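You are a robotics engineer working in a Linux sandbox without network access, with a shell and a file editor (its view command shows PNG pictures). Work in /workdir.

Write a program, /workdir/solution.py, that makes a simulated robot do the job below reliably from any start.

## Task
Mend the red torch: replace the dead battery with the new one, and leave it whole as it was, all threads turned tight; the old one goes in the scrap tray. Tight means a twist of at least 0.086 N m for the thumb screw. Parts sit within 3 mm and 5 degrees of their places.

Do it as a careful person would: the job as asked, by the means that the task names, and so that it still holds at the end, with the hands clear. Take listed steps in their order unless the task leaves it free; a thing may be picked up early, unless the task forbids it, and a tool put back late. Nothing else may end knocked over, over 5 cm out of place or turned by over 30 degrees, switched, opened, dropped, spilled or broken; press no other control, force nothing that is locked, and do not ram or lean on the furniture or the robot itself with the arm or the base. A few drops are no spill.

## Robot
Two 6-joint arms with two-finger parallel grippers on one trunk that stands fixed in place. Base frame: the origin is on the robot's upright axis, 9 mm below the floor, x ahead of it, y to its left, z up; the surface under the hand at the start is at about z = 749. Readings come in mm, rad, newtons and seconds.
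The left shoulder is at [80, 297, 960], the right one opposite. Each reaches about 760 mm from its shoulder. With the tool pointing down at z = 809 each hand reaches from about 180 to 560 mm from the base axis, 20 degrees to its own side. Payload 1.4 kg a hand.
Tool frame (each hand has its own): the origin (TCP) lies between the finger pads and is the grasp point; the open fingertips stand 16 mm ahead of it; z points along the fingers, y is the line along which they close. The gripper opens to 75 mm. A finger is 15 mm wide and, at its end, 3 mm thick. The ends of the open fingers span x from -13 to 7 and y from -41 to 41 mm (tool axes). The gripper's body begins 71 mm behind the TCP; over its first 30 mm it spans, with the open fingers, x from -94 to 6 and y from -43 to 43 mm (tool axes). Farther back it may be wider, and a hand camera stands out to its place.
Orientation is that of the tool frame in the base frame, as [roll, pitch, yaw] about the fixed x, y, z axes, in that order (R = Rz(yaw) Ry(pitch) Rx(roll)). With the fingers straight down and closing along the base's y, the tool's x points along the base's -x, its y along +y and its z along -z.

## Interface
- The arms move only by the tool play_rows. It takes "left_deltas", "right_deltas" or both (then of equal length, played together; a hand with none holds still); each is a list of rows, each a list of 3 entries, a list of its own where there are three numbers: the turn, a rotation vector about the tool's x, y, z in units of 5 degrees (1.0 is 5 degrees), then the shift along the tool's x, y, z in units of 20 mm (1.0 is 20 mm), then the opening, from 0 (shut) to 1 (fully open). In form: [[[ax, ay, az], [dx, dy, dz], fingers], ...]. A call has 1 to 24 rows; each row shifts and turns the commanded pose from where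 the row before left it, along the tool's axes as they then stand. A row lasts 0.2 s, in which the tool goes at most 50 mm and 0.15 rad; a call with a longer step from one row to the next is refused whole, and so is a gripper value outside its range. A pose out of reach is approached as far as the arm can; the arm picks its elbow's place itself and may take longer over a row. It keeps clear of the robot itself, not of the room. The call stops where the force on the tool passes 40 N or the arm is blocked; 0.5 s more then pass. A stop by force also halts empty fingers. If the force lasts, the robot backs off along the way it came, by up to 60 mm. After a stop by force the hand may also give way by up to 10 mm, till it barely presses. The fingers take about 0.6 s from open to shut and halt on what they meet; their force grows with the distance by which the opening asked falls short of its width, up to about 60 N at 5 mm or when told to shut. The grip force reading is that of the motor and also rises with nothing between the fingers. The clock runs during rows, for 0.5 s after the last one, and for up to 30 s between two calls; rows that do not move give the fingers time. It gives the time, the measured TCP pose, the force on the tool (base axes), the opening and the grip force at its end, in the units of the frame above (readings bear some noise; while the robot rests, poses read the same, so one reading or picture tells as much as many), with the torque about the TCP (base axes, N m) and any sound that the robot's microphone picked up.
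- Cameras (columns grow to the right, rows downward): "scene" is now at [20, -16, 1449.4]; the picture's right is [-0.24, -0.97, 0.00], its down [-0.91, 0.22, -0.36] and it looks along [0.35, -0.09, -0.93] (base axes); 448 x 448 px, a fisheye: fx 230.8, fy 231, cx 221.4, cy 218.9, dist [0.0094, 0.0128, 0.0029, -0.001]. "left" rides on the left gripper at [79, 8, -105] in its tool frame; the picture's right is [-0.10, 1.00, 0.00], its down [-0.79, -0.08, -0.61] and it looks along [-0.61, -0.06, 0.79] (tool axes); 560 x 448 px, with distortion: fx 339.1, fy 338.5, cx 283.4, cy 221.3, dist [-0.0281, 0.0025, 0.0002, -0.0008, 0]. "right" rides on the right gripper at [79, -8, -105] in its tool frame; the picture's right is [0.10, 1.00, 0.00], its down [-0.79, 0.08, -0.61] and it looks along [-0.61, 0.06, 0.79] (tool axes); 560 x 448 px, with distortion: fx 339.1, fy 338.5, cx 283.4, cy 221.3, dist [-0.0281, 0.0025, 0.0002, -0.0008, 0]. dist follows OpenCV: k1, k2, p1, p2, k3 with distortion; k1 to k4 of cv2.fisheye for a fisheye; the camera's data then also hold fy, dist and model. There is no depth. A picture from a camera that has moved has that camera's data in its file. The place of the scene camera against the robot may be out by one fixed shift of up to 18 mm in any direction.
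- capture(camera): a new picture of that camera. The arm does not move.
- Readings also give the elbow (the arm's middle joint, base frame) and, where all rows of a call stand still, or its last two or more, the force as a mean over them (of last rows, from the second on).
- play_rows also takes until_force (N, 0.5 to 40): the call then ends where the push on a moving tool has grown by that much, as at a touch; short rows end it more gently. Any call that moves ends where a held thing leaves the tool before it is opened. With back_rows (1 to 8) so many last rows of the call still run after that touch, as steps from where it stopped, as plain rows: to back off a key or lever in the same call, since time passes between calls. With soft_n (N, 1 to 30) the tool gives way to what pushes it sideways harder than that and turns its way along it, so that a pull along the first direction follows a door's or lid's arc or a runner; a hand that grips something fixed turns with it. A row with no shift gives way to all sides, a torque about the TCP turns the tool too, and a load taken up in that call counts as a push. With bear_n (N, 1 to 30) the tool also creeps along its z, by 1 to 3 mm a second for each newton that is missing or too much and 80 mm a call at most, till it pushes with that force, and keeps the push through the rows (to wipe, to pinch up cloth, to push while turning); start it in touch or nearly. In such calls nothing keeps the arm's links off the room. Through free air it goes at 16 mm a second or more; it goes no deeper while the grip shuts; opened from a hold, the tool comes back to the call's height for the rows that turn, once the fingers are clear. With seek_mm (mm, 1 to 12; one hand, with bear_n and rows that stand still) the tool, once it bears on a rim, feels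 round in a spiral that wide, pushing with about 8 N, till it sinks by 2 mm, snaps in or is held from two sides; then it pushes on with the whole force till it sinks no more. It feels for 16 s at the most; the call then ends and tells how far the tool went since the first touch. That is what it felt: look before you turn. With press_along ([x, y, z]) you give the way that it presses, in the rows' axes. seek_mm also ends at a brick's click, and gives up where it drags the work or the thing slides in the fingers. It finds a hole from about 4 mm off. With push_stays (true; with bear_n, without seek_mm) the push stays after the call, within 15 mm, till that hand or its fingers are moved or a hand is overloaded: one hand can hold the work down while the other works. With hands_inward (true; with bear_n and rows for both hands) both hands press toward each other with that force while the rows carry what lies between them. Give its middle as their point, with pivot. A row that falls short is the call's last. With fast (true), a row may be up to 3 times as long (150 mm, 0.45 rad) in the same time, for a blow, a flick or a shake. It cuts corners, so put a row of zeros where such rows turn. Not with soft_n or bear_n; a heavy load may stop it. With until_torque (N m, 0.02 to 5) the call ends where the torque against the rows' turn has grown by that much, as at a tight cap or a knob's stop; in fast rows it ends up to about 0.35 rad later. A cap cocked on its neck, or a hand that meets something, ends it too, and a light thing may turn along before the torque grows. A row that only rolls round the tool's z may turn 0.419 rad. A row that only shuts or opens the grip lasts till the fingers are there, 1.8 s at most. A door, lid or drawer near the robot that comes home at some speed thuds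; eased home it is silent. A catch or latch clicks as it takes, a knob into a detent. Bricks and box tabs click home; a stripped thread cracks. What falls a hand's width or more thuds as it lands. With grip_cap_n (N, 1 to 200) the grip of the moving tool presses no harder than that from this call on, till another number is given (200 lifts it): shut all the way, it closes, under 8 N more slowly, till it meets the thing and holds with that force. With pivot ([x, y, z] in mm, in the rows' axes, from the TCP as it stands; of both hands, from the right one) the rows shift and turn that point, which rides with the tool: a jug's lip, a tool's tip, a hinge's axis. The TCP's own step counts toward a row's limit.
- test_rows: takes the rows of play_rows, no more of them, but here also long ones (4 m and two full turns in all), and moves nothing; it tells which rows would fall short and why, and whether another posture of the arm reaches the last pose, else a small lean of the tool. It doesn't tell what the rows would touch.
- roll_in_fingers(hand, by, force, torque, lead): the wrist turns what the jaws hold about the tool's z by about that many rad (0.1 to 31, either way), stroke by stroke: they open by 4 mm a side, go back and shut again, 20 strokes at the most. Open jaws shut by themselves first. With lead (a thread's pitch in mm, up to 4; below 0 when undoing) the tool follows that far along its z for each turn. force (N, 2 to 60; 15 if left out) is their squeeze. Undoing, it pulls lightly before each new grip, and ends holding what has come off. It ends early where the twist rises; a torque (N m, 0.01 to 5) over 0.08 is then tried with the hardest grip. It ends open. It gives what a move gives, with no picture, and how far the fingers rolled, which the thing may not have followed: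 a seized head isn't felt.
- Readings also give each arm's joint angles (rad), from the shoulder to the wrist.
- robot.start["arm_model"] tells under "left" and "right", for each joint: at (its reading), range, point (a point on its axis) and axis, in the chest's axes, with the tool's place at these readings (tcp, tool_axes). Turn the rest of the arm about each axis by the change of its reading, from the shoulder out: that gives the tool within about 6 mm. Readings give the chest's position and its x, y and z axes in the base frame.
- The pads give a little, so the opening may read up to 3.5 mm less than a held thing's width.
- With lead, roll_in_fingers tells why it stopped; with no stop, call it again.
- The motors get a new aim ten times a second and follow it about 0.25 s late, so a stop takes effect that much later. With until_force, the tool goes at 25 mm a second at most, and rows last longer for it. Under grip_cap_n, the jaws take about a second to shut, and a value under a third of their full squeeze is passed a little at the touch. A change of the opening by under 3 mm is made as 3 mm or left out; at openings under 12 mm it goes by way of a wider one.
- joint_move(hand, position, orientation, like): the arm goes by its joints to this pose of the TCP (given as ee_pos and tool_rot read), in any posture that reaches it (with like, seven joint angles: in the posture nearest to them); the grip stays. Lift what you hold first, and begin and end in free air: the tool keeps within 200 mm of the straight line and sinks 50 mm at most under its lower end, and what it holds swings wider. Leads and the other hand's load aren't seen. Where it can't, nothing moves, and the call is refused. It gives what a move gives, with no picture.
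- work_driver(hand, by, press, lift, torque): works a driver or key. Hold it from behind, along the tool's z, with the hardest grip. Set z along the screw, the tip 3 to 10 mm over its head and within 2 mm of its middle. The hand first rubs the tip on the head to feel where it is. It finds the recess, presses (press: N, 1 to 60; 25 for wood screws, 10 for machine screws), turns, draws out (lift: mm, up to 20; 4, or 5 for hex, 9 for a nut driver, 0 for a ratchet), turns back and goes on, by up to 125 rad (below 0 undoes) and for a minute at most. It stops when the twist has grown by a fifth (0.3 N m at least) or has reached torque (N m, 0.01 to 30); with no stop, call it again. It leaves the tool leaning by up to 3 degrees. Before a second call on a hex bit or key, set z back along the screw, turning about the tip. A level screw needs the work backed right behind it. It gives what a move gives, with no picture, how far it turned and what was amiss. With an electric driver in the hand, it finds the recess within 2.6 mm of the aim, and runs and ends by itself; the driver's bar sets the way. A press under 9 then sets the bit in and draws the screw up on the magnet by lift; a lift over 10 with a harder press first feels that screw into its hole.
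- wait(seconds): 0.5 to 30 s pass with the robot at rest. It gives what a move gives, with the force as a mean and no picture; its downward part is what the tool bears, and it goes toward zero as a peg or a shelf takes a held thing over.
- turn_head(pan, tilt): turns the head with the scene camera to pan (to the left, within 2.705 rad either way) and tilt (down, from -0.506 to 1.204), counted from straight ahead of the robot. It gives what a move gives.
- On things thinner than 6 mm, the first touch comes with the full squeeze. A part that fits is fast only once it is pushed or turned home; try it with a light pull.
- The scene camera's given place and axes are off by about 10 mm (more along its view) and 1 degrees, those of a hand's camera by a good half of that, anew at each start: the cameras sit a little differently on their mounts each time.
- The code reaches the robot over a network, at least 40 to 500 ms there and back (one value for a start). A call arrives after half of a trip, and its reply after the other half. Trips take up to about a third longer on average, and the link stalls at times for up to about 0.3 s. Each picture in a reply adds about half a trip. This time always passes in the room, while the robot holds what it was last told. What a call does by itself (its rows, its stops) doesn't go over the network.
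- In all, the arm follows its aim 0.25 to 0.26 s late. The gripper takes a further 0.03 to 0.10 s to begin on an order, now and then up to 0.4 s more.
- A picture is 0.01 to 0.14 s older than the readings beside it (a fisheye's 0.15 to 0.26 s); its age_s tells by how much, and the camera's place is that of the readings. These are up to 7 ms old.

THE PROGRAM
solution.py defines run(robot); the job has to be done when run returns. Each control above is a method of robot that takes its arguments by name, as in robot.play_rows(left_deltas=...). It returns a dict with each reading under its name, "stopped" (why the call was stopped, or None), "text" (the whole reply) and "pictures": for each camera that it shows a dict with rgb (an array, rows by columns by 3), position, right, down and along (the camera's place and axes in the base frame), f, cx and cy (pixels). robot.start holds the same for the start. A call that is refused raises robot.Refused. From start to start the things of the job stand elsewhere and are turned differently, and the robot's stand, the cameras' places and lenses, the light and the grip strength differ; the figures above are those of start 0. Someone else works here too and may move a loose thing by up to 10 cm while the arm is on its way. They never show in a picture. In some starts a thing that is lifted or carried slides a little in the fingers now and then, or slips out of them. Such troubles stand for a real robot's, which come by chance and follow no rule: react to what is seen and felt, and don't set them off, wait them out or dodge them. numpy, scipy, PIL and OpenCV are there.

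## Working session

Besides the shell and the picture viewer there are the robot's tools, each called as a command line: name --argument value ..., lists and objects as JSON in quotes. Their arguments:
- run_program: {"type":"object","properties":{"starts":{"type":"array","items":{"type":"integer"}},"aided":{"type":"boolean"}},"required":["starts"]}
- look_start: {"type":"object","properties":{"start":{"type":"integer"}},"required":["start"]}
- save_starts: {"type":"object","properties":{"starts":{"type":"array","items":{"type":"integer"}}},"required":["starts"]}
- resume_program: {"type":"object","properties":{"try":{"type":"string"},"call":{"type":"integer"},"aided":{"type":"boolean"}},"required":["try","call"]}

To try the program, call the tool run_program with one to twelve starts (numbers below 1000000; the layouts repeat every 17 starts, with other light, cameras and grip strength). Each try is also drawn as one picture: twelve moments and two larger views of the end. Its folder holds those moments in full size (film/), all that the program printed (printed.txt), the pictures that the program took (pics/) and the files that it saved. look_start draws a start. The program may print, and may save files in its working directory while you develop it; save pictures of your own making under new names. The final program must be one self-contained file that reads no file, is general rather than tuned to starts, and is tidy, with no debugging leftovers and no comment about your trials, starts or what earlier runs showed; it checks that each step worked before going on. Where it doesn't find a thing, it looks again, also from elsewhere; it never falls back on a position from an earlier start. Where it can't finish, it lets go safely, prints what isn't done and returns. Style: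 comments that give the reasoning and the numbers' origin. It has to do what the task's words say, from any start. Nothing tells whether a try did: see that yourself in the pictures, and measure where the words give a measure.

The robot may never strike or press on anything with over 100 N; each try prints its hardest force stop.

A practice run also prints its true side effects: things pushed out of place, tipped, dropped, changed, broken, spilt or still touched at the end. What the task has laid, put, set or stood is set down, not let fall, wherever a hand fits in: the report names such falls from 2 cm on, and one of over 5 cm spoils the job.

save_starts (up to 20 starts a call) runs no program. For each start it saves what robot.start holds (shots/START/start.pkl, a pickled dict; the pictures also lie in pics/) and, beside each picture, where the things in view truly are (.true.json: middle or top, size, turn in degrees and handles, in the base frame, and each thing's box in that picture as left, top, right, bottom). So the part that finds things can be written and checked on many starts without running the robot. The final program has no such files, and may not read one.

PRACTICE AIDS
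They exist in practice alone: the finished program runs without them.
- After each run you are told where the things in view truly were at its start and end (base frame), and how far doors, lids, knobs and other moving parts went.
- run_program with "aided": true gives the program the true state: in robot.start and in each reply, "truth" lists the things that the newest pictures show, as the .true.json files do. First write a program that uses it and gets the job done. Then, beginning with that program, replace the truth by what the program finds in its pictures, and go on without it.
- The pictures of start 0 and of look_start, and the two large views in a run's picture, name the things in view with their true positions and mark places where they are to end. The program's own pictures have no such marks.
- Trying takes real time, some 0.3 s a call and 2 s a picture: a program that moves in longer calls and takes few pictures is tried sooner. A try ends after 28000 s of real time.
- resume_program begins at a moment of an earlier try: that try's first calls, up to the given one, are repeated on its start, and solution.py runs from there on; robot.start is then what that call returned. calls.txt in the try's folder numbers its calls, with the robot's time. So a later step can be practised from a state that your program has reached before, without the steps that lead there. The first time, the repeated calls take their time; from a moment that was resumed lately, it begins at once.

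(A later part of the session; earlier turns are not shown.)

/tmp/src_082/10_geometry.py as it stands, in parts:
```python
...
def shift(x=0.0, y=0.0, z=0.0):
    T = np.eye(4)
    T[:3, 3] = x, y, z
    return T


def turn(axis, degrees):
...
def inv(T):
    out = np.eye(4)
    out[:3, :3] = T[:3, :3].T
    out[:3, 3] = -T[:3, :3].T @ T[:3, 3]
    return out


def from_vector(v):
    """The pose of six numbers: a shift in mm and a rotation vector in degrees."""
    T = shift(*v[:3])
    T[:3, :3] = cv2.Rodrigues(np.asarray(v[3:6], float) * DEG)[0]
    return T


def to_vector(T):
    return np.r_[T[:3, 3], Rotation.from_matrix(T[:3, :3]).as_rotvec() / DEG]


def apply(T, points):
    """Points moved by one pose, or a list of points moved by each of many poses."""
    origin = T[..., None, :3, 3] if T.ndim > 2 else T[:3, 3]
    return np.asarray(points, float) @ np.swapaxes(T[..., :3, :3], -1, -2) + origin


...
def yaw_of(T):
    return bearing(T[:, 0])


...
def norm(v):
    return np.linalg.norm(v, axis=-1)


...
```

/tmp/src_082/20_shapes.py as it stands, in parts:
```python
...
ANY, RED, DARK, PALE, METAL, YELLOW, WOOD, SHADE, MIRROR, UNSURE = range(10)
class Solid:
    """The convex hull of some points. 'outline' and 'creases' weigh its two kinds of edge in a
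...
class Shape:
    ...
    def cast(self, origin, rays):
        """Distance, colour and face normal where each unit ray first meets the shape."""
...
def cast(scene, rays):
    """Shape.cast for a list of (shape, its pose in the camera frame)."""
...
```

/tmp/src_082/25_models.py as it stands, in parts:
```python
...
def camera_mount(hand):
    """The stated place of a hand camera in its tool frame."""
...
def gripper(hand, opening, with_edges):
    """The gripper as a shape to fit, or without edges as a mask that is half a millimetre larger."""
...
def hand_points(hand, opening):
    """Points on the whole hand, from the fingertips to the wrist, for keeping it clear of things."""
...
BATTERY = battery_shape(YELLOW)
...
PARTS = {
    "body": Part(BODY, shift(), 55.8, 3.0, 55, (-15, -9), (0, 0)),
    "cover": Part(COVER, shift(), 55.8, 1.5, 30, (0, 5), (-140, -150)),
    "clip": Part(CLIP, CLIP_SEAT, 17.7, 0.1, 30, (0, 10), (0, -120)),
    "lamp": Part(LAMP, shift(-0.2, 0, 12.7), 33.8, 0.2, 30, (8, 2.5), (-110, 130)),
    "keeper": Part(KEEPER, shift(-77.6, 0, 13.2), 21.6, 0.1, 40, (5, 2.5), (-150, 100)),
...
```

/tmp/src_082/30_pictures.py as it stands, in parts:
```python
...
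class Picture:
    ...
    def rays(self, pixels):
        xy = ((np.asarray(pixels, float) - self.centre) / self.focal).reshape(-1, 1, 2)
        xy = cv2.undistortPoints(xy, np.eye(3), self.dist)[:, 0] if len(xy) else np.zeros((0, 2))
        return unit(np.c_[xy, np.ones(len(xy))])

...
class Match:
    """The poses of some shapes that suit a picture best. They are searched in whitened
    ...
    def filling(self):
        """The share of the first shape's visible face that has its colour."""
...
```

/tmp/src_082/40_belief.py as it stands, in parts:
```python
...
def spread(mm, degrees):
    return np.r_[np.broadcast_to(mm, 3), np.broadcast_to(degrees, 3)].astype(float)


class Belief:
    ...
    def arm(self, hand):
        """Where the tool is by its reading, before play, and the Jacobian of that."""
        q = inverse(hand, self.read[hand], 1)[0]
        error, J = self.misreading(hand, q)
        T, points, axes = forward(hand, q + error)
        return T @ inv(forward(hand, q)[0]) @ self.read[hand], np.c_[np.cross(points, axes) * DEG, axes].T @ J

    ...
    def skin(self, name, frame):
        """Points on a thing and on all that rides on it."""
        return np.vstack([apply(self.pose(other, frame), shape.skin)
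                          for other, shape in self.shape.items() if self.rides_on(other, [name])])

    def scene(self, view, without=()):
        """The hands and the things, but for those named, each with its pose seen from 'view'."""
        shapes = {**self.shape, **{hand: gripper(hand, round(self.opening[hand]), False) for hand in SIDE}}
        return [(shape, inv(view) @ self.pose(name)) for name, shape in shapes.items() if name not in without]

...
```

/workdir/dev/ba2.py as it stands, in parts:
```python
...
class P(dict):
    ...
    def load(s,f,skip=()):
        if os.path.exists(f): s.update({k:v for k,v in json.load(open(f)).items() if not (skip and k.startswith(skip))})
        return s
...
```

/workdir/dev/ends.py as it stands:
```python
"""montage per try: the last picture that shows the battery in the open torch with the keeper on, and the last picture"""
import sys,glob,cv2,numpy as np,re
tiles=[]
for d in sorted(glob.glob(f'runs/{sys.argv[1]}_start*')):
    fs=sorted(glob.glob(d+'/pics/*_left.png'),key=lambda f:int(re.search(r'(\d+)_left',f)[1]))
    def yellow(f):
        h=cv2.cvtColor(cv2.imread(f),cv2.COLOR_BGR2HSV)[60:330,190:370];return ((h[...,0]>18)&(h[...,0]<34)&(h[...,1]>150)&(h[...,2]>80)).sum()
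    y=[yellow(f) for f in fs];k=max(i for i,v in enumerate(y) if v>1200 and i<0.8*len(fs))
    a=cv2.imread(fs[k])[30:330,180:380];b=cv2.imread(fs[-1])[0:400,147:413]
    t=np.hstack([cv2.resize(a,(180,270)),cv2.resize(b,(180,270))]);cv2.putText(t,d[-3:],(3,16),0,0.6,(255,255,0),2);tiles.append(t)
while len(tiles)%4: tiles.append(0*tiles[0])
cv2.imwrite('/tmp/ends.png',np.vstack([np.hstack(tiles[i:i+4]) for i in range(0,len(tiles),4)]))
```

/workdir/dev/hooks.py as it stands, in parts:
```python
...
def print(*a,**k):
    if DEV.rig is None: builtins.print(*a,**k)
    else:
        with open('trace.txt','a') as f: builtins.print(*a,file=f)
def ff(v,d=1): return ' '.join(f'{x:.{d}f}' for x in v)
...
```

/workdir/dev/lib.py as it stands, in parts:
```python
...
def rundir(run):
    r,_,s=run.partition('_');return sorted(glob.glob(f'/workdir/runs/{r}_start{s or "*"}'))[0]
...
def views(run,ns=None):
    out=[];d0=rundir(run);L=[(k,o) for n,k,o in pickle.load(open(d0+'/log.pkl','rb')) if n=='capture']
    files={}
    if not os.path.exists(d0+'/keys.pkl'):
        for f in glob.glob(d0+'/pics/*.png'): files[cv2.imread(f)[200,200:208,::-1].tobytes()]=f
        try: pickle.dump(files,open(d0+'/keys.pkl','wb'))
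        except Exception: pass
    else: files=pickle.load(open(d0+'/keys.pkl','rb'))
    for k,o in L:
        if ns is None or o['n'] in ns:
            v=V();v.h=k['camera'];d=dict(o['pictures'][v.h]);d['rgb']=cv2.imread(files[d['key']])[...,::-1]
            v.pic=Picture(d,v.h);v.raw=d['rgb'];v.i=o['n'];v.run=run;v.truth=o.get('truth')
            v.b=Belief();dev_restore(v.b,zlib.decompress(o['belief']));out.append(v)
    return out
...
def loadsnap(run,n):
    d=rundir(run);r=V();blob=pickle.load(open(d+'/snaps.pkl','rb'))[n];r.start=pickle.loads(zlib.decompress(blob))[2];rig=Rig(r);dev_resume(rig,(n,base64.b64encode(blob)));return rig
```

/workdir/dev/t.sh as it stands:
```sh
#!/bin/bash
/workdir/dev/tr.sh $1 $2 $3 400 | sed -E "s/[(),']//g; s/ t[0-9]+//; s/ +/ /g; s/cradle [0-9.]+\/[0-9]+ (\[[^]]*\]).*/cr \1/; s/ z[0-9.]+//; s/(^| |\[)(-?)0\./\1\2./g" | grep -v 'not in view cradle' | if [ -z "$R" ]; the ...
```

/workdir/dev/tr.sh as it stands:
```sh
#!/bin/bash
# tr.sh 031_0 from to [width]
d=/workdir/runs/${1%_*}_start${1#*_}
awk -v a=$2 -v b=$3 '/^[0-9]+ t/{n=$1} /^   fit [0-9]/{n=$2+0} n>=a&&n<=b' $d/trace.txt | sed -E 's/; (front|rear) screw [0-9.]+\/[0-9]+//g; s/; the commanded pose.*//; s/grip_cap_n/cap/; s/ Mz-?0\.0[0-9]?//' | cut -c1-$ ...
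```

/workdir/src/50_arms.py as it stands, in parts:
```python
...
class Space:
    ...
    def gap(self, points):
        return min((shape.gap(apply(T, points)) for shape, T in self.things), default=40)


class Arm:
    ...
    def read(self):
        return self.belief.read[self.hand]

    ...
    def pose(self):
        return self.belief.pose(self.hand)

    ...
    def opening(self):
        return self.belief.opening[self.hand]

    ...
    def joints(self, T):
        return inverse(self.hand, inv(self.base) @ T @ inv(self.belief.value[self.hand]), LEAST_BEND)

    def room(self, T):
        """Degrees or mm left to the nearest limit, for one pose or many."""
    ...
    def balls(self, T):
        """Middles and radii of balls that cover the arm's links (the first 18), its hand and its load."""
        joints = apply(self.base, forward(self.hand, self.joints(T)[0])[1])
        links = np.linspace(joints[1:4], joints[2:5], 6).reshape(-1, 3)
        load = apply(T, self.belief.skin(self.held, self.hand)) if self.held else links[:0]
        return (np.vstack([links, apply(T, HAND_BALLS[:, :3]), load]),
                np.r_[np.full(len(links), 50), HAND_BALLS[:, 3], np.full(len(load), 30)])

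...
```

```bash
cd /workdir && cat > /tmp/v.py <<'EOF'
exec(open('/workdir/dev/lib.py').read())
vs=views('086_609',[276,278])
ims=[np.vstack([v.raw[...,::-1],cv2.resize(cv2.imread(f'/workdir/runs/086_start609/fit_{v.i:04d}.jpg'),(560,448))]) for v in vs]
cv2.imwrite('/tmp/v.png',np.hstack(ims))
EOF
python3 /tmp/v.py; cat src/30*.py | sed -n 1,215p; sed -n 110,196p src/40*.py
```

```text
# ---------------------------------------------------------------------------------------------
# Pictures and their edges
# ---------------------------------------------------------------------------------------------

class Picture:
    """A hand camera's picture with its lens, and for each pixel how well it fits each model colour."""

    def __init__(self, data, hand):
        self.camera = hand + " camera"
        self.focal = np.array([data["f"], data.get("fy", data["f"])])
        self.centre = np.array([data["cx"], data["cy"]])
        self.dist = np.asarray(data.get("dist", np.zeros(5)), float)
        rgb = np.asarray(data["rgb"], np.float32)
        self.size = np.array(rgb.shape[1::-1])
        # The neutral grey gripper always fills the middle of the bottom rows.
        grey = np.median(rgb[-10:, 200:360].reshape(-1, 3), axis=0) + 4
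        self.rgb = cv2.GaussianBlur(np.float32(rgb * np.clip(grey.mean() / grey, 0.75, 1.35)), (0, 0), 0.6)
        self.fits = self.colour_fits(self.rgb)

    @staticmethod
    def colour_fits(rgb):
        """Chroma is judged apart from brightness, since the arms shade the work. Typical
        (redness, yellowness): red case (0.55, 0), wood (0.14, 0.14), battery (0.07, 0.35)."""
        r, g, b = np.moveaxis(rgb, -1, 0)
        total = r + g + b + 30
        redness, yellowness = (r - g) / total, (g - b) / total
        neutral = ramp(redness, 0.3, 0.12) * ramp(yellowness, 0.15, 0.07)
        fits = np.ones((UNSURE + 1,) + r.shape, np.float32)
        fits[RED] = ramp(redness - np.maximum(yellowness, 0), 0.1, 0.28)
        fits[DARK] = neutral * ramp(total, 480, 300)
        fits[PALE] = ramp(redness, 0.25, 0.1) * ramp(yellowness, 0.25, 0.12) * ramp(total, 170, 320)
        fits[METAL] = ramp(redness, 0.4, 0.15) * ramp(yellowness, 0.14, 0.07)
        fits[YELLOW] = ramp(yellowness - 0.5 * np.abs(redness), 0.11, 0.19)
        fits[WOOD] = (ramp(yellowness, 0.04, 0.09) * ramp(redness, 0.03, 0.08)
                      * (1 - fits[RED]) * (1 - fits[YELLOW]))
        return fits

    def project(self, X):
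        xy = X[..., :2] / np.maximum(X[..., 2:], 1e-3)
        r2 = np.minimum((xy ** 2).sum(-1, keepdims=True), 3)  # the polynomial only holds inside the picture
        k, tangential = self.dist, self.dist[[3, 2]]
        radial = np.polyval([k[4], k[1], k[0], 1], r2) + 2 * (np.clip(xy, -2, 2) @ tangential)[..., None]
        return (xy * radial + r2 * tangential) * self.focal + self.centre

    def rays(self, pixels):
        xy = ((np.asarray(pixels, float) - self.centre) / self.focal).reshape(-1, 1, 2)
        xy = cv2.undistortPoints(xy, np.eye(3), self.dist)[:, 0] if len(xy) else np.zeros((0, 2))
        return unit(np.c_[xy, np.ones(len(xy))])

    def shows(self, pixels, margin=4):
        return ((pixels > margin) & (pixels < self.size - 1 - margin)).all(-1)

    def sample(self, pixels):
        return cv2.remap(self.rgb, pixels.astype(np.float32), None, cv2.INTER_LINEAR,
                         borderMode=cv2.BORDER_REPLICATE)


def edge_fit(inner, outer, rgb_in, rgb_out, fit_in, fit_out, inner_outside):
    """How well two colours on either side of an edge agree with the model's, from 0 to 1."""
    light_in, light_out = rgb_in.max(-1) + 8, rgb_out.max(-1) + 8
    contrast = ramp(norm(rgb_in - rgb_out) / (light_in + light_out), 0.02, 0.22)
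    darker = np.isin(inner, (DARK, SHADE)).astype(int) - np.isin(outer, (DARK, SHADE))
    polarity = np.where(darker == 0, 1, ramp(darker * np.log(light_out / light_in), -0.1, 0.15))
    # Against an unknown background a strong colour must at least end at the edge.
    ends = np.where((outer == ANY) & np.isin(inner, (RED, YELLOW, WOOD)), 1 - 0.9 * inner_outside, 1)
    return contrast * polarity * ends * (0.05 + 0.95 * fit_in) * (0.15 + 0.85 * fit_out)


class Edges:
    """Points along the edges of one shape that a picture should show, and the picture's edges
    near each of them. 'scene' holds all that may hide them, the shape itself included."""

    BLUR = 2.5  # px from an edge to where its blur has died out

    def __init__(self, picture, shape, T, scene, spacing=4.0):
        self.picture = picture
        i, j, face_a, face_b, solid = shape.edges.T
        facing = shape.planes[:, :3] @ inv(T)[:3, 3] + shape.planes[:, 3] > 0
        sharp = (shape.planes[face_a, :3] * shape.planes[face_b, :3]).sum(1) < 0.75
        weight = np.where(facing[face_a] != facing[face_b], shape.outline[solid],
                          shape.creases[solid] * (facing[face_a] & sharp))
        corners = apply(T, shape.points)
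        weight = weight * (corners[i, 2] > 15) * (corners[j, 2] > 15)
        length = np.minimum(norm(picture.project(corners[i]) - picture.project(corners[j])), 900)
        ends = np.cumsum(length * (weight > 0))
        along = np.arange(spacing / 2, ends[-1], spacing)
        e = np.searchsorted(ends, along)
        share = ((ends[e] - along) / length[e])[:, None]
        points = shape.points[i[e]] * share + shape.points[j[e]] * (1 - share)
        X = apply(T, points)
        pixels = picture.project(X)
        tangent = unit(picture.project(X + 0.1 * unit(corners[j[e]] - corners[i[e]])) - pixels)
        across = np.c_[-tangent[:, 1], tangent[:, 0]]
        outward = (shape.planes[face_a[e], :3] + shape.planes[face_b[e], :3]) @ T[:3, :3].T
        across *= np.where(((picture.project(X + 0.1 * outward) - pixels) * across).sum(1) < 0, -1, 1)[:, None]
        keep = np.flatnonzero(picture.shows(pixels))

        # Four rays across each edge tell whether it is hidden and what lies on its two sides.
        steps = np.array([-self.BLUR, -0.3, 0.3, self.BLUR])[:, None, None]
        rays = picture.rays((pixels[keep] + steps * across[keep]).reshape(-1, 2))
        distance, colour, normal = (a.reshape(4, len(keep), *a.shape[1:]) for a in cast(scene, rays))
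        own = norm(X[keep])
        same_face = (normal[1] * normal[2]).sum(1) > 0.75
        slack = 1 + 0.004 * own / (np.abs((normal[1:3] * unit(X[keep])).sum(-1)) + 0.01)
        good = ((distance[1:3] > own - slack).all(0) & (colour[1] == shape.colour[solid[e[keep]]])
                & (colour[0] == colour[1]) & (colour[2] == colour[3]) & (colour[2] != UNSURE)
                & ~((colour[1] == colour[2]) & same_face & (distance[2] < own + 6)))
        keep = keep[good]
        self.inner, self.outer = colour[1, good], colour[2, good]
        self.points, self.pixels, self.across = points[keep], pixels[keep], across[keep]
        # Between two faces of one colour an edge shows only by its shading.
        self.weight = weight[e[keep]] * np.where(self.inner == self.outer, 0.4, 1)
        self.source = i[e[keep]], j[e[keep]], share[keep]  #DEV

    def __len__(self):
        return len(self.points)

    def match(self, poses):
        """The mean agreement of the picture with these edges at each of many poses."""
        picture, out = self.picture, []
        for part in np.array_split(poses, 1 + len(poses) * len(self) // 200000):
            pixels = picture.project(self.points @ part[:, :3, :3].transpose(0, 2, 1) + part[:, None, :3, 3])
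            (u0, v0), (u1, v1) = (
                np.moveaxis(np.clip(np.rint(pixels + s * self.across), 0, picture.size - 1).astype(int), -1, 0)
                for s in (-self.BLUR, self.BLUR))
            fit = edge_fit(self.inner, self.outer, picture.rgb[v0, u0], picture.rgb[v1, u1],
                           picture.fits[self.inner, v0, u0], picture.fits[self.outer, v1, u1],
                           picture.fits[self.inner, v1, u1])
            out.append(fit @ self.weight / (self.weight.sum() + 1e-9))
        return np.concatenate(out)

    def search(self, reach):
        """Keeps the best four picture edges within 'reach' px of each point."""
        self.offsets = self.scores = np.zeros((len(self), 4))
        if not len(self):
            return self
        steps = np.arange(-reach - 3, reach + 3.1, 0.5)
        probes = self.pixels[:, None] + steps[:, None] * self.across[:, None]
        tangent = (self.across[:, ::-1] * [1, -1])[:, None]
        rgb = sum(self.picture.sample(probes + t * tangent) for t in (-1.2, 0, 1.2)) / 3
        slope = np.zeros(rgb.shape[:2])
        slope[:, 2:-2] = norm(rgb[:, 4:] - rgb[:, :-4])
        fits, rows = Picture.colour_fits(rgb), np.arange(len(self))
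        inner, outer = fits[self.inner, rows], fits[self.outer, rows]
        before, here, after = slope[:, 4:-6], slope[:, 5:-5], slope[:, 6:-4]
        score = edge_fit(self.inner[:, None], self.outer[:, None], rgb[:, :-10], rgb[:, 10:],
                         inner[:, :-10], outer[:, 10:], inner[:, 10:])
        # A real edge has most of its step within 2 px; a shadow's or a highlight's is softer.
        score *= ramp(here / (norm(rgb[:, 10:] - rgb[:, :-10]) + 1e-6), 0.38, 0.5)
        score *= (here > before) & (here >= after)
        peak = steps[5:-5] + 0.25 * np.clip((after - before) / (2 * here - before - after + 1e-9), -1, 1)
        best = np.argsort(-score * (1 - 0.5 * np.abs(steps[5:-5]) / reach), axis=1)[:, :4]
        self.offsets, self.scores = peak[rows[:, None], best], score[rows[:, None], best]
        return self

    def residuals(self, T, width):
        """For the shape at T: each point's distance in px from its likeliest picture edge, how
        far that edge is trusted, and how the distance changes with T @ from_vector(v)."""
        X = apply(T, self.points)
        pixels = self.picture.project(X)
        misses = ((pixels - self.pixels) * self.across).sum(1)[:, None] - self.offsets
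        trust = self.scores / (1 + (misses / width) ** 2) ** 2
        rows, best = np.arange(len(self)), trust.argmax(1)
        gradient = np.stack([((self.picture.project(X + 0.01 * axis) - pixels) * self.across).sum(1) * 100
                             for axis in T[:3, :3].T], axis=1)
        return misses[rows, best], trust[rows, best], np.c_[gradient, np.cross(self.points, gradient) * DEG]

    def agreement(self, T):
        """The share of the points that have a fitting picture edge within 1.2 px."""
        miss, trust, _ = self.residuals(T, 2.0)
        return float(self.weight @ ((np.abs(miss) < 1.2) & (trust > 0.12)) / (self.weight.sum() + 1e-9))


class Match:
    """The poses of some shapes that suit a picture best. They are searched in whitened
    coordinates z: 'root' @ z tells how far each shape lies from its expected pose."""

    MODEL_ERROR = np.eye(6) * 0.15 ** 2  # no number of edge points tells a pose better (mm, degrees)

    def __init__(self, picture, shapes, expected, root, others, z=None):
        self.picture, self.shapes, self.expected, self.others = picture, shapes, expected, others
        self.roots = np.split(root, len(shapes))
        self.z, self.share = np.zeros(len(root)) if z is None else z, 0.0
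        self.found = self.edges(4.0)
        self.count = sum(map(len, self.found))
        if self.count < 8:
            return
        if z is None:
            self.z = self.coarse_search(self.edges(max(2.0, self.count / 50)))
        for reach, widths in ((7, (5, 3, 2, 1.5)), (4, (1.5, 1, 1))):
            self.found = [e.search(reach) for e in self.edges(4.0 if self.count > 150 else 2.5)]
            for width in widths:
                self.refine(width)
        self.share = float(np.average([e.agreement(T) for e, T in zip(self.found, self.poses)],
                                      weights=[e.weight.sum() + 1e-9 for e in self.found]))

    @property
    def poses(self):
        return [T @ from_vector(L @ self.z) for T, L in zip(self.expected, self.roots)]

    def edges(self, spacing):
        own = list(zip(self.shapes, self.poses))
        return [Edges(self.picture, shape, T, own + self.others, spacing) for shape, T in own]

    def coarse_search(self, found):
        """Tries poses drawn from the prior, then ever closer round the best of them."""
        parts = [(e, T, L) for e, T, L in zip(found, self.expected, self.roots) if len(e)]
        blur = max((np.percentile(norm(e.search(1).residuals(T, 1)[2] @ L), 80) for e, T, L in parts), default=0)
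        if blur < 2:
            return self.z
        random, best, step = np.random.default_rng(0), self.z[None], 1.2
        total = sum(e.weight.sum() for e in found)
        draws = int(np.clip(30 * blur ** 2, 400, 4000))
        while step * blur > 0.8:
            noise = step * random.normal(size=(draws, len(self.z)))
    def relative(self, name, frame):
        """The pose in another frame, and its Jacobian in the thing's own axes."""
        (T, J), (F, JF) = self.locate(name), self.locate(frame)
        return inv(F) @ T, adjoint(inv(T)) @ (J - JF)

    def sigma(self, name, frame):
        J = self.relative(name, frame)[1]
        return np.sqrt(np.diag(J @ self.cov @ J.T))

    def rides_on(self, name, carriers):
        return name is not None and (name in carriers or self.rides_on(self.parent[name], carriers))

    def skin(self, name, frame):
        """Points on a thing and on all that rides on it."""
        return np.vstack([apply(self.pose(other, frame), shape.skin)
                          for other, shape in self.shape.items() if self.rides_on(other, [name])])

    def scene(self, view, without=()):
        """The hands and the things, but for those named, each with its pose seen from 'view'."""
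        shapes = {**self.shape, **{hand: gripper(hand, round(self.opening[hand]), False) for hand in SIDE}}
        return [(shape, inv(view) @ self.pose(name)) for name, shape in shapes.items() if name not in without]

    def fit(self, picture, names, enough=0.45, shapes=None, near=None):
        """Fits the named things to a picture, from the poses 'near' if given. Returns the share
        of their edges that it shows, and learns from it only if that is enough."""
        shapes = shapes or [self.shape[name] for name in names]
        poses, jacobians = zip(*(self.relative(name, picture.camera) for name in names))
        # Only the things' poses before the camera are searched. The rest of the state follows
        # by its correlation with them.
        J = np.vstack(jacobians)
        root = np.linalg.cholesky(J @ self.cov @ J.T + 1e-6 * np.eye(len(J)))

        def whitened(goals):
            rest = [to_vector(inv(self.pose(name, picture.camera)) @ T) for name, T in zip(names, goals)]
            return np.linalg.solve(root.T @ root + 0.01 * np.eye(len(J)), root.T @ np.concatenate(rest))

        others = self.scene(self.pose(picture.camera), names)
        match = Match(picture, shapes, poses, root, others, near and whitened(near))
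        share = match.share * (ramp(match.filling(), 0.3, 0.6) if len(names) == 1 and match.share else 1)
        dev_fit(self, picture, names, match, root @ match.z, share, enough)  #DEV
        if share >= enough:
            gain = np.linalg.solve(root, J @ self.cov).T
            self.cov = self.cov - gain @ (np.eye(len(J)) - np.linalg.inv(match.information)) @ gain.T
            self.cov = (self.cov + self.cov.T) / 2
            self.correct(gain @ match.z)
            # A large correction is not quite linear: a second step lands on the fitted poses.
            self.correct(gain @ whitened(match.poses))
        return share

    def refit(self, picture, name, guesses, sigma, about=np.eye(4), enough=0.5):
        """Fits a thing from several guesses at its pose in its parent's frame, and keeps the best."""
        parent, old = self.parent[name], (self.value[name], self.cov.copy())

        def share(guess, enough=np.inf):
            self.put(name, guess, spread(0.1, 0.1), parent)
            self.loosen(name, sigma, about)
            return self.fit(picture, [name], enough)

        if share(max(guesses, key=share), enough) >= enough:
            return True
        self.value[name], self.cov = old
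        return False

    def correct(self, step):
        for name, i in self.index.items():
            old = self.value[name]
            self.value[name] = old + step[i] if old.ndim == 1 else old @ from_vector(step[i])


def try_pose(picture, shape, T, doubt, others):
    """Matches a shape from a first guess T, which has the spread 'doubt'. Returns a score and the pose."""
    match = Match(picture, [shape], [T], np.diag(doubt), others)
    T = match.poses[0]
    # A few edges fit anywhere, so a shape that is mostly hidden counts for less.
    whole = len(Edges(picture, shape, T, [(shape, T)]))
    shown = picture.shows(picture.project(apply(T, shape.skin))).mean() * match.count / (whole + 1)
    return match.share * ramp(match.filling(), 0.45, 0.8) * ramp(shown, 0.1, 0.6), T


def detect(picture, view, shape, region, others, doubt, count):
    """Scores and poses before the camera of a shape that lies on a plane."""
    return [try_pose(picture, shape, view @ T, doubt, others)
            for T in likely_places(picture, view, shape, region, others, count)]


def ranked(matches):
    return sorted(matches, key=lambda match: -match[0])
```

View /tmp/v.png

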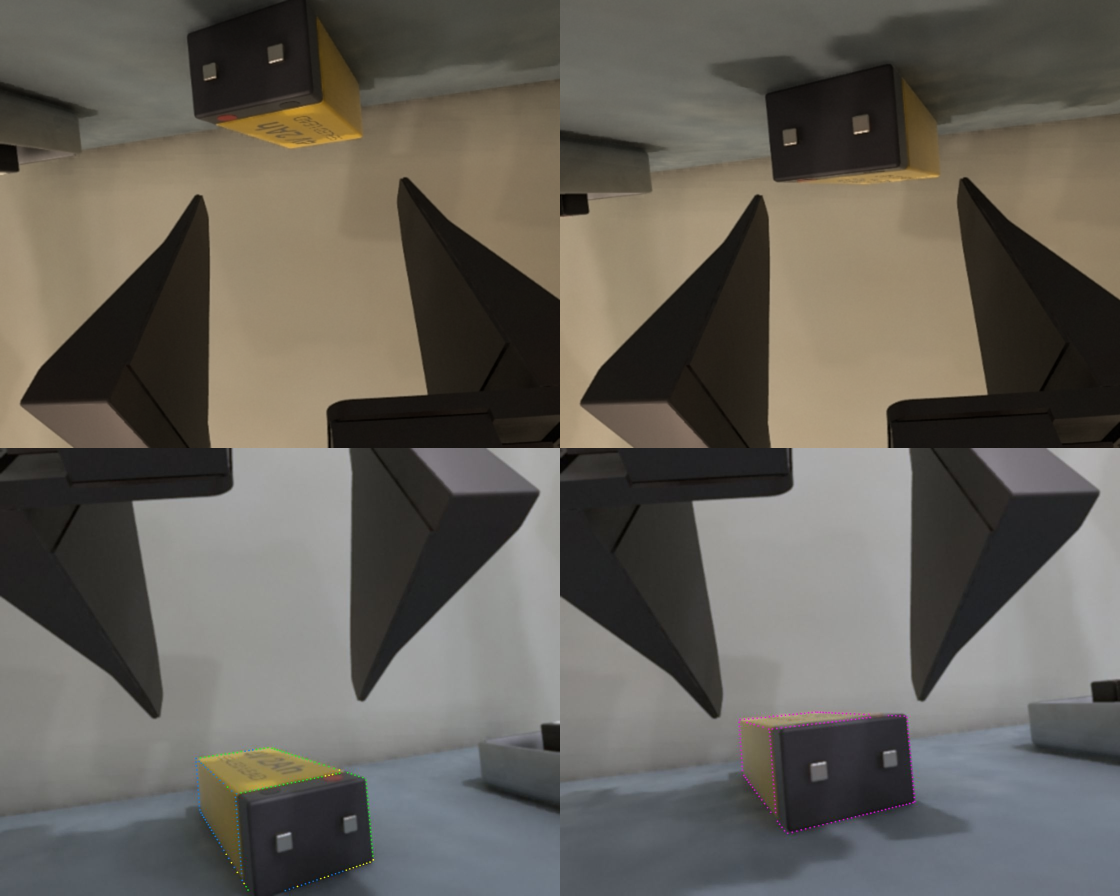

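```bash
cd /workdir && cat > /tmp/wb.py <<'EOF'
exec(open('/workdir/dev/lib.py').read())
import os
rows=[];ims=[]
for d in sorted(glob.glob('/workdir/runs/0[78]*_start*')):
    if not os.path.exists(d+'/log.pkl') or int(d.split('/')[-1][:3]) not in (73,76,79,82,86): continue
    run=d.split('/')[-1].replace('_start','_')
    try: vs=views(run,[1,2])
    except Exception as e: continue
    for v in vs:
        rgb=v.raw.astype(float);g=np.median(rgb[-10:,200:360].reshape(-1,3),0)+4
        col=np.median(rgb[-70:,255:285],1).sum(1)[::-1];top=np.argmax(np.abs(col-col[-8])<0.25*col[-8])
        rows.append((top,run,v.h[0],g))
        if top<6: ims.append(v.raw[-110:,:,::-1])
rows.sort(key=lambda r:r[0])
builtins.print(len(rows),[r[0] for r in rows])
for r in rows[:8]: builtins.print(r)
cv2.imwrite('/tmp/v.png',np.vstack(ims[:6]))
EOF
python3 /tmp/wb.py 2>&1 | sed 's/np.int64//g' | cut -c1-900
```

```text
96 [(0), (0), (0), (0), (0), (0), (0), (0), (0), (0), (0), (0), (0), (0), (0), (0), (0), (0), (0), (0), (0), (0), (0), (0), (0), (0), (1), (3), (4), (4), (6), (9), (9), (10), (11), (12), (12), (12), (15), (17), (18), (20), (20), (22), (23), (25), (26), (29), (30), (30), (30), (32), (32), (34), (34), (36), (37), (37), (37), (38), (38), (38), (39), (40), (40), (40), (40), (40), (41), (43), (44), (44), (44), (45), (45), (47), (49), (50), (51), (52), (52), (52), (53), (53), (53), (54), (56), (57), (57), (59), (59), (60), (61), (62), (62), (62)]
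((0), '073_306', 'r', array([74., 68., 61.]))
((0), '073_309', 'r', array([59., 58., 57.]))
((0), '073_310', 'r', array([58., 58., 54.]))
((0), '073_311', 'r', array([79., 77., 71.]))
((0), '073_312', 'r', array([83., 78., 69.]))
((0), '079_400', 'r', array([77., 71., 63.]))
((0), '079_401', 'l', array([48., 45., 41.]))
((0), '079_402', 'r', array([65., 62., 57.]))
```

```bash
cd /workdir && cat > /tmp/wb.py <<'EOF'
exec(open('/workdir/dev/lib.py').read())
import os
out=[]
grid=np.array(list(itertools.product(range(4,560,8),range(228,448,6))))
for d in sorted(glob.glob('/workdir/runs/0[78]*_start*')):
    if not os.path.exists(d+'/log.pkl') or int(d.split('/')[-1][:3]) not in (79,82,86): continue
    run=d.split('/')[-1].replace('_start','_')
    L=[o['n'] for n,k,o in pickle.load(open(d+'/log.pkl','rb')) if n=='capture']
    for v in views(run,set(L[2::9])):
        rgb=v.raw.astype(float);g=np.median(rgb[-10:,200:360].reshape(-1,3),0)+4
        o=round(v.b.opening[v.h]);sh=gripper(v.h,o,False)
        px=np.array(list(itertools.product(range(200,360,8),(439,446))))
        share=np.isfinite(cast([(sh,inv(v.b.value[v.h+' camera']))],v.pic.rays(px))[0]).mean()
        hit=np.isfinite(cast([(sh,inv(camera_mount(v.h)))],v.pic.rays(grid))[0])
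        P=rgb[grid[hit,1],grid[hit,0]]+4
        g2=np.median(P/P.mean(1,keepdims=True),0)
        out.append((run,v.h,v.i,o,share,g/g.mean(),g2/g2.mean(),g.mean(),P.mean(),hit.sum()))
pickle.dump(out,open('/tmp/wb.pkl','wb'))
A=np.array([[o[4],*np.log(o[5]),*np.log(o[6]),o[7],o[8]] for o in out])
builtins.print(len(A),'share of gripper in strip',np.percentile(A[:,0],[0,1,2,5,10,25,50]).round(2))
ok=A[:,0]>0.9;a=A[:,1]-A[:,3];b=A[:,4]-A[:,6]
builtins.print('r/b old',np.percentile(a[ok],[1,10,50,90,99]).round(2),'new',np.percentile(b[ok],[1,10,50,90,99]).round(2),'diff',np.percentile((a-b)[ok],[1,10,50,90,99]).round(2),np.polyfit(b[ok],a[ok],1),A[ok,7:].mean(0))
import collections
builtins.print(collections.Counter((o[0],o[1]) for o in out if o[4]<0.6))
for o in out:
    if o[4]<0.6: builtins.print(o[:4],round(o[4],2),o[5].round(2),o[6].round(2))
EOF
python3 /tmp/wb.py 2>&1 | cut -c1-400 | head -30
```

```text
571 share of gripper in strip [0.3 0.3 0.4 1.  1.  1.  1. ]
r/b old [0.04 0.08 0.14 0.23 0.35] new [0.06 0.09 0.15 0.23 0.31] diff [-0.08 -0.04 -0.    0.03  0.08] [ 1. -0.] [45.11 58.3 ]
Counter({('086_609', 'left'): 11, ('082_529', 'right'): 1, ('086_610', 'right'): 1})
('082_529', 'right', 23, 75) 0.4 [1.09 1.02 0.89] [1.08 1.03 0.89]
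('086_609', 'left', 3, 75) 0.3 [1.14 1.03 0.84] [1.14 1.01 0.85]
('086_609', 'left', 24, 75) 0.3 [1.14 1.02 0.83] [1.17 1.01 0.83]
('086_609', 'left', 199, 70) 0.4 [1.12 1.02 0.86] [1.16 1.   0.84]
('086_609', 'left', 294, 75) 0.3 [1.14 1.02 0.84] [1.15 1.02 0.84]
('086_609', 'left', 321, 75) 0.3 [1.14 1.02 0.84] [1.15 1.01 0.83]
('086_609', 'left', 350, 75) 0.3 [1.14 1.02 0.84] [1.15 1.02 0.83]
('086_609', 'left', 377, 75) 0.3 [1.14 1.02 0.84] [1.15 1.02 0.83]
('086_609', 'left', 406, 75) 0.3 [1.14 1.02 0.84] [1.15 1.02 0.84]
('086_609', 'left', 433, 75) 0.3 [1.14 1.02 0.84] [1.15 1.02 0.84]
('086_609', 'left', 464, 75) 0.3 [1.14 1.02 0.84] [1.15 1.02 0.84]
('086_609', 'left', 491, 75) 0.3 [1.14 1.02 0.84] [1.15 1.02 0.84]
('086_610', 'right', 23, 75) 0.35 [1.07 1.01 0.91] [1.06 1.02 0.92]
```

```bash
cd /workdir && sed -n 215,262p src/30*.py; cat > /tmp/v.py <<'EOF'
exec(open('/workdir/dev/lib.py').read())
for v in views('086_609',[276,278,287]):
    b=v.b;n='new battery';T=b.pose(n,v.pic.camera)
    m=Match(v.pic,[BATTERY],[T],np.diag(spread(2,1)),b.scene(b.pose(v.pic.camera),[n]))
    builtins.print(m.share,m.filling())
v=views('086_609',[278])[0]
for p in ((355,130),(365,150),(270,130)):
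    r,g,bb=v.pic.rgb[p[1],p[0]];builtins.print(r,g,bb,(r-g)/(r+g+bb+30),(g-bb)/(r+g+bb+30))
EOF
python3 /tmp/v.py
```

```text
            noise = step * random.normal(size=(draws, len(self.z)))
            tries = np.vstack([best, best[np.arange(draws) % len(best)] + noise])
            score = -0.003 * norm(tries) ** 2  # the prior only settles ties
            for e, T, L in parts:
                moves = np.tile(np.eye(4), (len(tries), 1, 1))
                moves[:, :3, 3] = tries @ L[:3].T
                moves[:, :3, :3] = Rotation.from_rotvec(tries @ L[3:].T * DEG).as_matrix()
                score = score + e.match(T @ moves) * e.weight.sum() / total
            best, step, draws = tries[np.argsort(-score)[:12]], step * 0.55, 500
        return best[0]

    def refine(self, width):
        """One Gauss-Newton step."""
        self.information, pull = np.eye(len(self.z)), self.z.copy()
        for e, T, L in zip(self.found, self.poses, self.roots):
            miss, trust, slope = e.residuals(T, width)
            weighted = slope.T * trust * e.weight
            soften = np.linalg.inv(np.eye(6) + weighted @ slope @ self.MODEL_ERROR)
            self.information += L.T @ soften @ weighted @ slope @ L
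            pull += L.T @ soften @ weighted @ miss
        self.z = self.z - np.linalg.solve(self.information, pull)

    def filling(self):
        """The share of the first shape's visible face that has its colour."""
        shape, T, picture = self.shapes[0], self.poses[0], self.picture
        corners = np.clip(picture.project(apply(T, shape.points)), 0, picture.size - 1)
        columns, rows = np.meshgrid(*np.linspace(corners.min(0), corners.max(0), 24).T)
        pixels = np.c_[columns.ravel(), rows.ravel()].astype(int)
        rays = picture.rays(pixels)
        distance, colour, _ = cast([(shape, T)], rays)
        seen = distance < cast(self.others, rays)[0]
        return float(picture.fits[colour, pixels[:, 1], pixels[:, 0]][seen].sum() / (seen.sum() + 1))


def edge_field(rgb):
    """How strong an edge runs through each pixel, as the two parts of its doubled direction."""
    light = np.log(np.float32(rgb) + 10)
    gx, gy = (cv2.Sobel(light, -1, *order) / 8 for order in ((1, 0), (0, 1)))
    xx, yy, xy = (gx * gx).sum(-1), (gy * gy).sum(-1), (gx * gy).sum(-1)
    return [cv2.GaussianBlur(part / (xx + yy + 0.07 ** 2), (0, 0), 0.8) for part in (xx - yy, 2 * xy)]


def likely_places(picture, view, shape, region, others, count):
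    """Searches a plane for a shape that lies on it. The picture is warped to a top view and
    compared with the shape's top view at every turn. 'view' is the plane's frame in the camera's."""
    (x0, x1), (y0, y1) = region
    radius = norm(shape.points[:, :2]).max()
    step = np.clip(radius / 16, 2, 4)
0.7497155858887957 0.7655599165935906
0.40369088811762577 0.7968822625967172
0.41950113378446996 0.7901692708333333
82.68958 74.63327 50.15384 0.033924647 0.103081405
95.84885 85.39904 62.537502 0.03816787 0.08350167
33.57481 33.141315 37.184017 0.0032374465 -0.030191913
```

```bash
cd /workdir && grep -n "Picture(" src/* dev/lib.py dev/hooks.py dev/ends.py | cut -c1-160; cat > /tmp/lf.py <<'EOF'
import pickle,glob,numpy as np,os
for d in sorted(glob.glob('/workdir/runs/0[78]*_start*')):
    if not os.path.exists(d+'/log.pkl') or int(d.split('/')[-1][:3]) not in (79,82,86): continue
    seen=[]
    for n,k,o in pickle.load(open(d+'/log.pkl','rb')):
        for t in (o.get('truth') or []) if n=='capture' else []:
            if t['name'] in('leaflet','scrap tray') and 'centre' in t:
                c=np.array(t['centre']);m=[s for s in seen if np.linalg.norm(s[0]-c)<150]
                if not m: seen.append([c,o['n']])
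                else:
                    if np.linalg.norm(m[0][0]-c)>1.5: print(d[-12:],t['name'],m[0][1],o['n'],m[0][0],c)
                    m[0][:]=c,o['n']
EOF
python3 /tmp/lf.py
```

```text
src/50_arms.py:274:        return Picture(self.rig.call("capture", camera=self.hand)["pictures"][self.hand], self.hand)
dev/lib.py:19:            v.pic=Picture(d,v.h);v.raw=d['rgb'];v.i=o['n'];v.run=run;v.truth=o.get('truth')
082_start541 leaflet 281 301 [701. 262. 878.] [704. 268. 878.]
086_start604 leaflet 358 368 [606. 300. 867.] [608. 298. 867.]
```

```bash
cd /workdir && dev/t.sh 086_602 362 392 130 | head -70
```

```text
362 L1 tip[2.8 1.2 63.0] push[.2 .0 -.6] o55.7 g28 
363 L1 tip[3.0 1.2 63.0] push[.2 .0 -.6] o55.7 g28 
 fit 364l .91 cover .91/259 [-.0 -.0 -.1 .0 .2 .0]
365 L1 tip[2.6 1.4 58.8] push[-.3 .1 .4] o55.7 g27 
366 L1 tip[2.9 .8 61.9] push[.1 .1 -.8] o55.7 g28 
367 L1 tip[3.5 2.9 61.4] push[.1 -.0 -.7] o55.7 g28 
368 L1 tip[3.3 1.8 60.8] push[.1 -.1 -.5] o55.7 g27 
 > hover .2 .3 17.1 .1 .0 -.1
369 L3 tip[3.3 .9 50.3] push[-.1 -.1 .6] o55.7 g27 
 > down 6.68
370 L2 tip[3.3 1.4 48.7] push[.1 -.0 -.4] o55.7 g27 
 > down 5.07
371 L2 tip[3.2 .7 46.8] push[.3 -.0 -2.0] o55.7 g27 
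 > down 3.17
372 L24 tip[4.0 .7 44.4] push[.2 -.0 -.4] o55.7 g28 
373 L1 tip[4.2 .4 43.8] push[.1 .2 -.9] o55.7 g27 
 > rubbed .12
374 L3 tip[4.2 -.3 43.0] push[-.0 .0 -2.7] o55.7 g28 
375 L1 tip[4.1 -1.7 42.8] push[.1 .0 .1] o55.7 g28 
376 L2 tip[4.8 -2.4 40.3] push[-.3 -.0 1.2] o69.7 g0 
377 L2 tip[3.4 -3.8 80.6] push[-.3 .1 1.9] o69.7 g0 
 fit 378l .90 cr [.0 -1.2 .3 -.2 .0 -.0]
 fit 378l .93 cover .93/267 [.0 -.0 .0 -.0 -.0 .0]
 > off seat cover True 1.8 -3.0 -.4 .1 -.2 -.0
Trying to put the cover back: the cover isnt on its seat.
 > at lay_in
== SNAP 378 trouble 700 s
379 L2 tip[3.6 -3.1 80.4] push[-.2 .1 1.2] o74.7 g0 
380 L2 tip[4.4 -3.5 129.9] push[-.0 .0 .2] o74.7 g0 
381 Ljoint_move tip[4.4 -3.4 129.7] push[-.0 .0 .2] o74.7 g0 
382 Rjoint_move tip[255.4 -390.9 224.1] push[-.2 .3 .1] o75.0 g0 
 > slid 5.18
 > plan cover left 0 0 0 0 0 26 5 3 -0
383 L2 tip[6.9 .3 109.9] push[-.3 -.3 1.0] o65.7 g0 
 fit 384l .92 cr [-.0 1.2 -.4 .1 .0 .1]
385 L2 tip[7.5 1.5 83.7] push[.0 -.1 .2] o65.7 g0 
 fit 386l .92 cr [-.1 -.2 .2 -.1 .1 .0]
387 L4 tip[7.5 .7 43.8] push[.0 -.1 .2] o65.7 g0 
388 L2 cap=30 tip[7.2 -.1 43.8] push[-.0 .1 .1] o55.7 g27 
389 L12 tip[6.1 1.7 81.5] push[-.6 .1 3.1] o29.3 g0 {stopped: stopped in row 10 left hand: the held thing left the tool
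Trying to put the cover back: the left arm stopped in row 10 left hand: the held thing left the tool
 > at play < drive < press < draw < unseat_cover < fetch < bring_in < lay_in
== SNAP 389 trouble 713 s
390 L2 tip[6.8 1.0 81.3] push[-.2 -.2 -.7] o37.2 g0 
391 L2 tip[6.7 2.6 132.7] push[-.1 -.2 -.4] o37.2 g0 
392 Ljoint_move tip[6.5 1.9 132.6] push[-.0 -.1 -.3] o37.2 g0 
```

```bash
cd /workdir && cat > /tmp/v.py <<'EOF'
exec(open('/workdir/dev/lib.py').read())
for v in views('086_602',[364,378,384,386]):
    builtins.print(v.i,[(t['name'],t['centre'],t.get('yaw'),t.get('tilt')) for t in v.truth if t['name'] in('case cover','torch body')],ff(to_vector(v.b.pose('body')),1),ff(to_vector(v.b.pose('cover')),1))
for run,a,z in (('082_541',281,301),('086_604',358,368)):
    d=rundir(run);sn=pickle.load(open(d+'/snaps.pkl','rb'));rig=loadsnap(run,max(k for k in sn if k<=a))
    builtins.print(run,'believed',[ff(to_vector(T)[[0,1,5]],0) for T in rig.bench.leaflets])
    for v in views(run,range(a,z+1)):
        for t in v.truth:
            if t['name']=='leaflet': builtins.print(v.i,'true',ff(apply(inv(v.b.value['cradle']),t['centre']),0),round(t['yaw']-yaw_of(v.b.value['cradle'])),t['size'])
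EOF
python3 /tmp/v.py; dev/t.sh 082_541 281 301 130 | grep -v fit;  dev/t.sh 086_604 355 368 130 | grep -v fit
```

```text
364 [('case cover', [432.0, 68.0, 827.0], -46.0, 0), ('torch body', [431.0, 69.0, 785.0], -45.0, 0)] 5.4 1.3 40.0 -0.4 0.0 -0.3 5.3 1.2 59.4 -0.4 0.2 -0.1
378 [('case cover', [432.0, 67.0, 808.0], -46.0, 0), ('torch body', [432.0, 67.0, 785.0], -46.0, 0)] 5.4 0.0 39.9 0.0 0.0 0.0 6.4 -3.1 39.1 0.1 0.1 -0.3
384 [('case cover', [432.0, 67.0, 808.0], -46.0, 0), ('torch body', [432.0, 67.0, 785.0], -46.0, 0)] 5.2 3.0 39.9 -0.2 0.0 -0.4 6.9 -0.0 39.5 -0.1 -0.2 -0.4
386 [('case cover', [432.0, 67.0, 808.0], -46.0, 0), ('torch body', [432.0, 67.0, 785.0], -46.0, 0)] 5.2 2.9 39.9 -0.3 0.0 -0.3 6.9 0.2 39.6 -0.2 -0.2 -0.3
082_541 believed ['100 180 15', '-580 264 0']
281 true 81 270 130 15 [420.0, 193.0, 265.0]
290 true -580 350 129 0 [420.0, 193.0, 265.0]
296 true -579 350 129 0 [420.0, 193.0, 265.0]
299 true -579 350 129 0 [420.0, 193.0, 265.0]
301 true -579 350 129 0 [420.0, 193.0, 265.0]
301 true 79 276 130 13 [420.0, 193.0, 265.0]
086_604 believed ['0 210 12']
358 true -24 300 135 13 [420.0, 193.0, 265.0]
360 true -585 358 134 -1 [420.0, 193.0, 265.0]
362 true -585 359 135 -1 [420.0, 193.0, 265.0]
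368 true -21 300 136 13 [420.0, 193.0, 265.0]
282 L1 tip[249.7 39.5 32.1] push[.2 .0 .1] o74.7 g0 
283 L2 tip[250.8 40.8 21.4] push[-.1 -.2 -.2] o74.7 g0 
284 L1 tip[250.6 40.8 18.2] push[.2 .1 -.1] o74.7 g0 
285 L1 tip[250.7 39.1 17.8] push[-.9 .1 .4] o74.7 g0 
286 L2 cap=50 tip[251.3 38.8 18.6] push[-.7 -.0 .3] o43.7 g53 
287 L2 tip[249.7 37.2 42.7] push[-.3 -.1 -.0] o43.7 g53 
288 L24 tip[-290.7 185.2 42.8] push[-.4 .3 1.0] o43.7 g53 
289 L2 tip[-304.6 171.6 38.3] push[.0 .1 .2] o43.7 g53 
291 L1 tip[-302.5 169.4 26.6] push[.0 .4 -.2] o43.7 g53 
292 L2 tip[-305.8 169.4 19.3] push[3.5 1.0 -3.7] o43.7 g53 
293 L1 tip[-306.6 169.4 19.4] push[.6 .2 -.5] o43.7 g53 
294 L2 tip[-305.7 169.6 19.0] push[-.4 -.5 .7] o57.7 g0 
295 L2 tip[-306.2 170.9 62.8] push[-.2 -.0 .3] o57.7 g0 
 > plan new battery left 0 0 0 0 0 13 -33 -0 0
297 L24 tip[-292.8 143.4 65.9] push[.5 -.1 -.6] o74.7 g0 
298 L6 tip[-298.9 171.1 64.9] push[.2 .0 -1.0] o74.7 g0 
300 L2 tip[-298.6 169.8 35.1] push[-.1 -.1 .4] o74.7 g0 
355 L1 tip[11.6 -.1 53.9] push[.0 .0 -.3] o33.0 g30 
356 L2 tip[11.6 -.1 53.8] push[.0 .0 -.2] o47.3 g0 
357 L2 tip[12.1 .9 99.8] push[.2 -.2 -.5] o47.3 g0 
 > off seat lamp True -.0 -.1 .2 -.0 -.1 -.1
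== SNAP 358 10 side lamp back 645 s
 > plan cover left 0 0 0 0 0 5 5 0 -0
359 L18 tip[-340.6 128.4 76.3] push[.3 -.1 -1.4] o75.1 g0 
361 L2 tip[-340.6 126.8 45.6] push[-.0 .1 -.2] o75.1 g0 
363 L4 tip[-340.2 125.7 5.8] push[-.0 .1 -.0] o75.1 g0 
364 L1 tip[-340.6 126.2 5.7] push[-.1 -.0 .4] o75.1 g0 
365 L2 cap=30 tip[-340.5 126.5 5.2] push[-.1 .1 .5] o55.8 g30 
366 L1 tip[-339.8 128.1 29.8] push[-.0 -.1 -.4] o55.8 g30 
367 L21 tip[3.7 .1 79.0] push[-.3 .3 .0] o55.8 g30 
```

```bash
cd /workdir && cat > /tmp/v.py <<'EOF'
exec(open('/workdir/dev/lib.py').read())
TRUE=Shape([Solid([(x,y,z) for x in (-210,210) for y,z in ((-96,0),(28,265),(96,0))],PALE)])
for run,calls,P in (('082_541',[288],shift(81,270)@turn('z',15)),('086_604',[359,367],shift(-24,300)@turn('z',13))):
    d=rundir(run);sn=pickle.load(open(d+'/snaps.pkl','rb'));log=pickle.load(open(d+'/log.pkl','rb'));byn={o['n']:(n,k,o) for n,k,o in log}
    for c in calls:
        rig=loadsnap(run,max(k for k in sn if k<=c));v=[v for v in views(run,range(c,c+4))][0];rig.belief=b=v.b;arm=rig.left;arm.belief=b
        held=[n for n in PARTS if b.parent.get(n)=='left'];o=byn[c][2]
        T=shift(*o['left_ee_pos']);T[:3,:3]=Rotation.from_euler('xyz',o['left_tool_rot']).as_matrix()
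        Ts=[T]
        for r in byn[c][1]['left_deltas'][::-1]: Ts.append(Ts[-1]@inv(from_vector(np.r_[np.array(r[1])*20,np.array(r[0])*5])))
        builtins.print(run,c,held)
        for T in Ts[::-1]:
            b.read['left']=T;A=arm.pose;H=hand_points('left',round(o['left_opening']));X=apply(inv(P)@A,H)
            g=(X@TRUE.planes[:,:3].T+TRUE.planes[:,3]).max(1);B,r=arm.balls(A);gb=(apply(inv(P),B)@TRUE.planes[:,:3].T+TRUE.planes[:,3]).max(1)[:18]
            L=TRUE.gap(apply(inv(P)@A,b.skin(held[0],'left'))) if held else 40
            if min(g.min(),L)<40 or gb.min()<70: builtins.print(' ',ff(A[:3,3],0),'z',ff(A[:3,2],1),'hand',round(g.min()),ff(H[g.argmin()],0),ff(X[g.argmin()],0),'load',round(L),'link',round(gb.min()),gb.argmin(),'room',round(arm.room(A)),ff(arm.joints(A)[0],0))
EOF
python3 /tmp/v.py; grep -n "JOINT_LOW" src/15*
```

```text
8:JOINT_LOW = np.array([-148, -88, FOREARM_BEND + 3, -88, 2, -118])Traceback (most recent call last):
  File "/tmp/v.py", line 4, in <module>
    d=rundir(run);sn=pickle.load(open(d+'/snaps.pkl','rb'));log=pickle.load(open(d+'/log.pkl','rb'));byn={o['n']:(n,k,o) for n,k,o in log}
                                                                                                          ~^^^^^
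KeyError: 'n'
```

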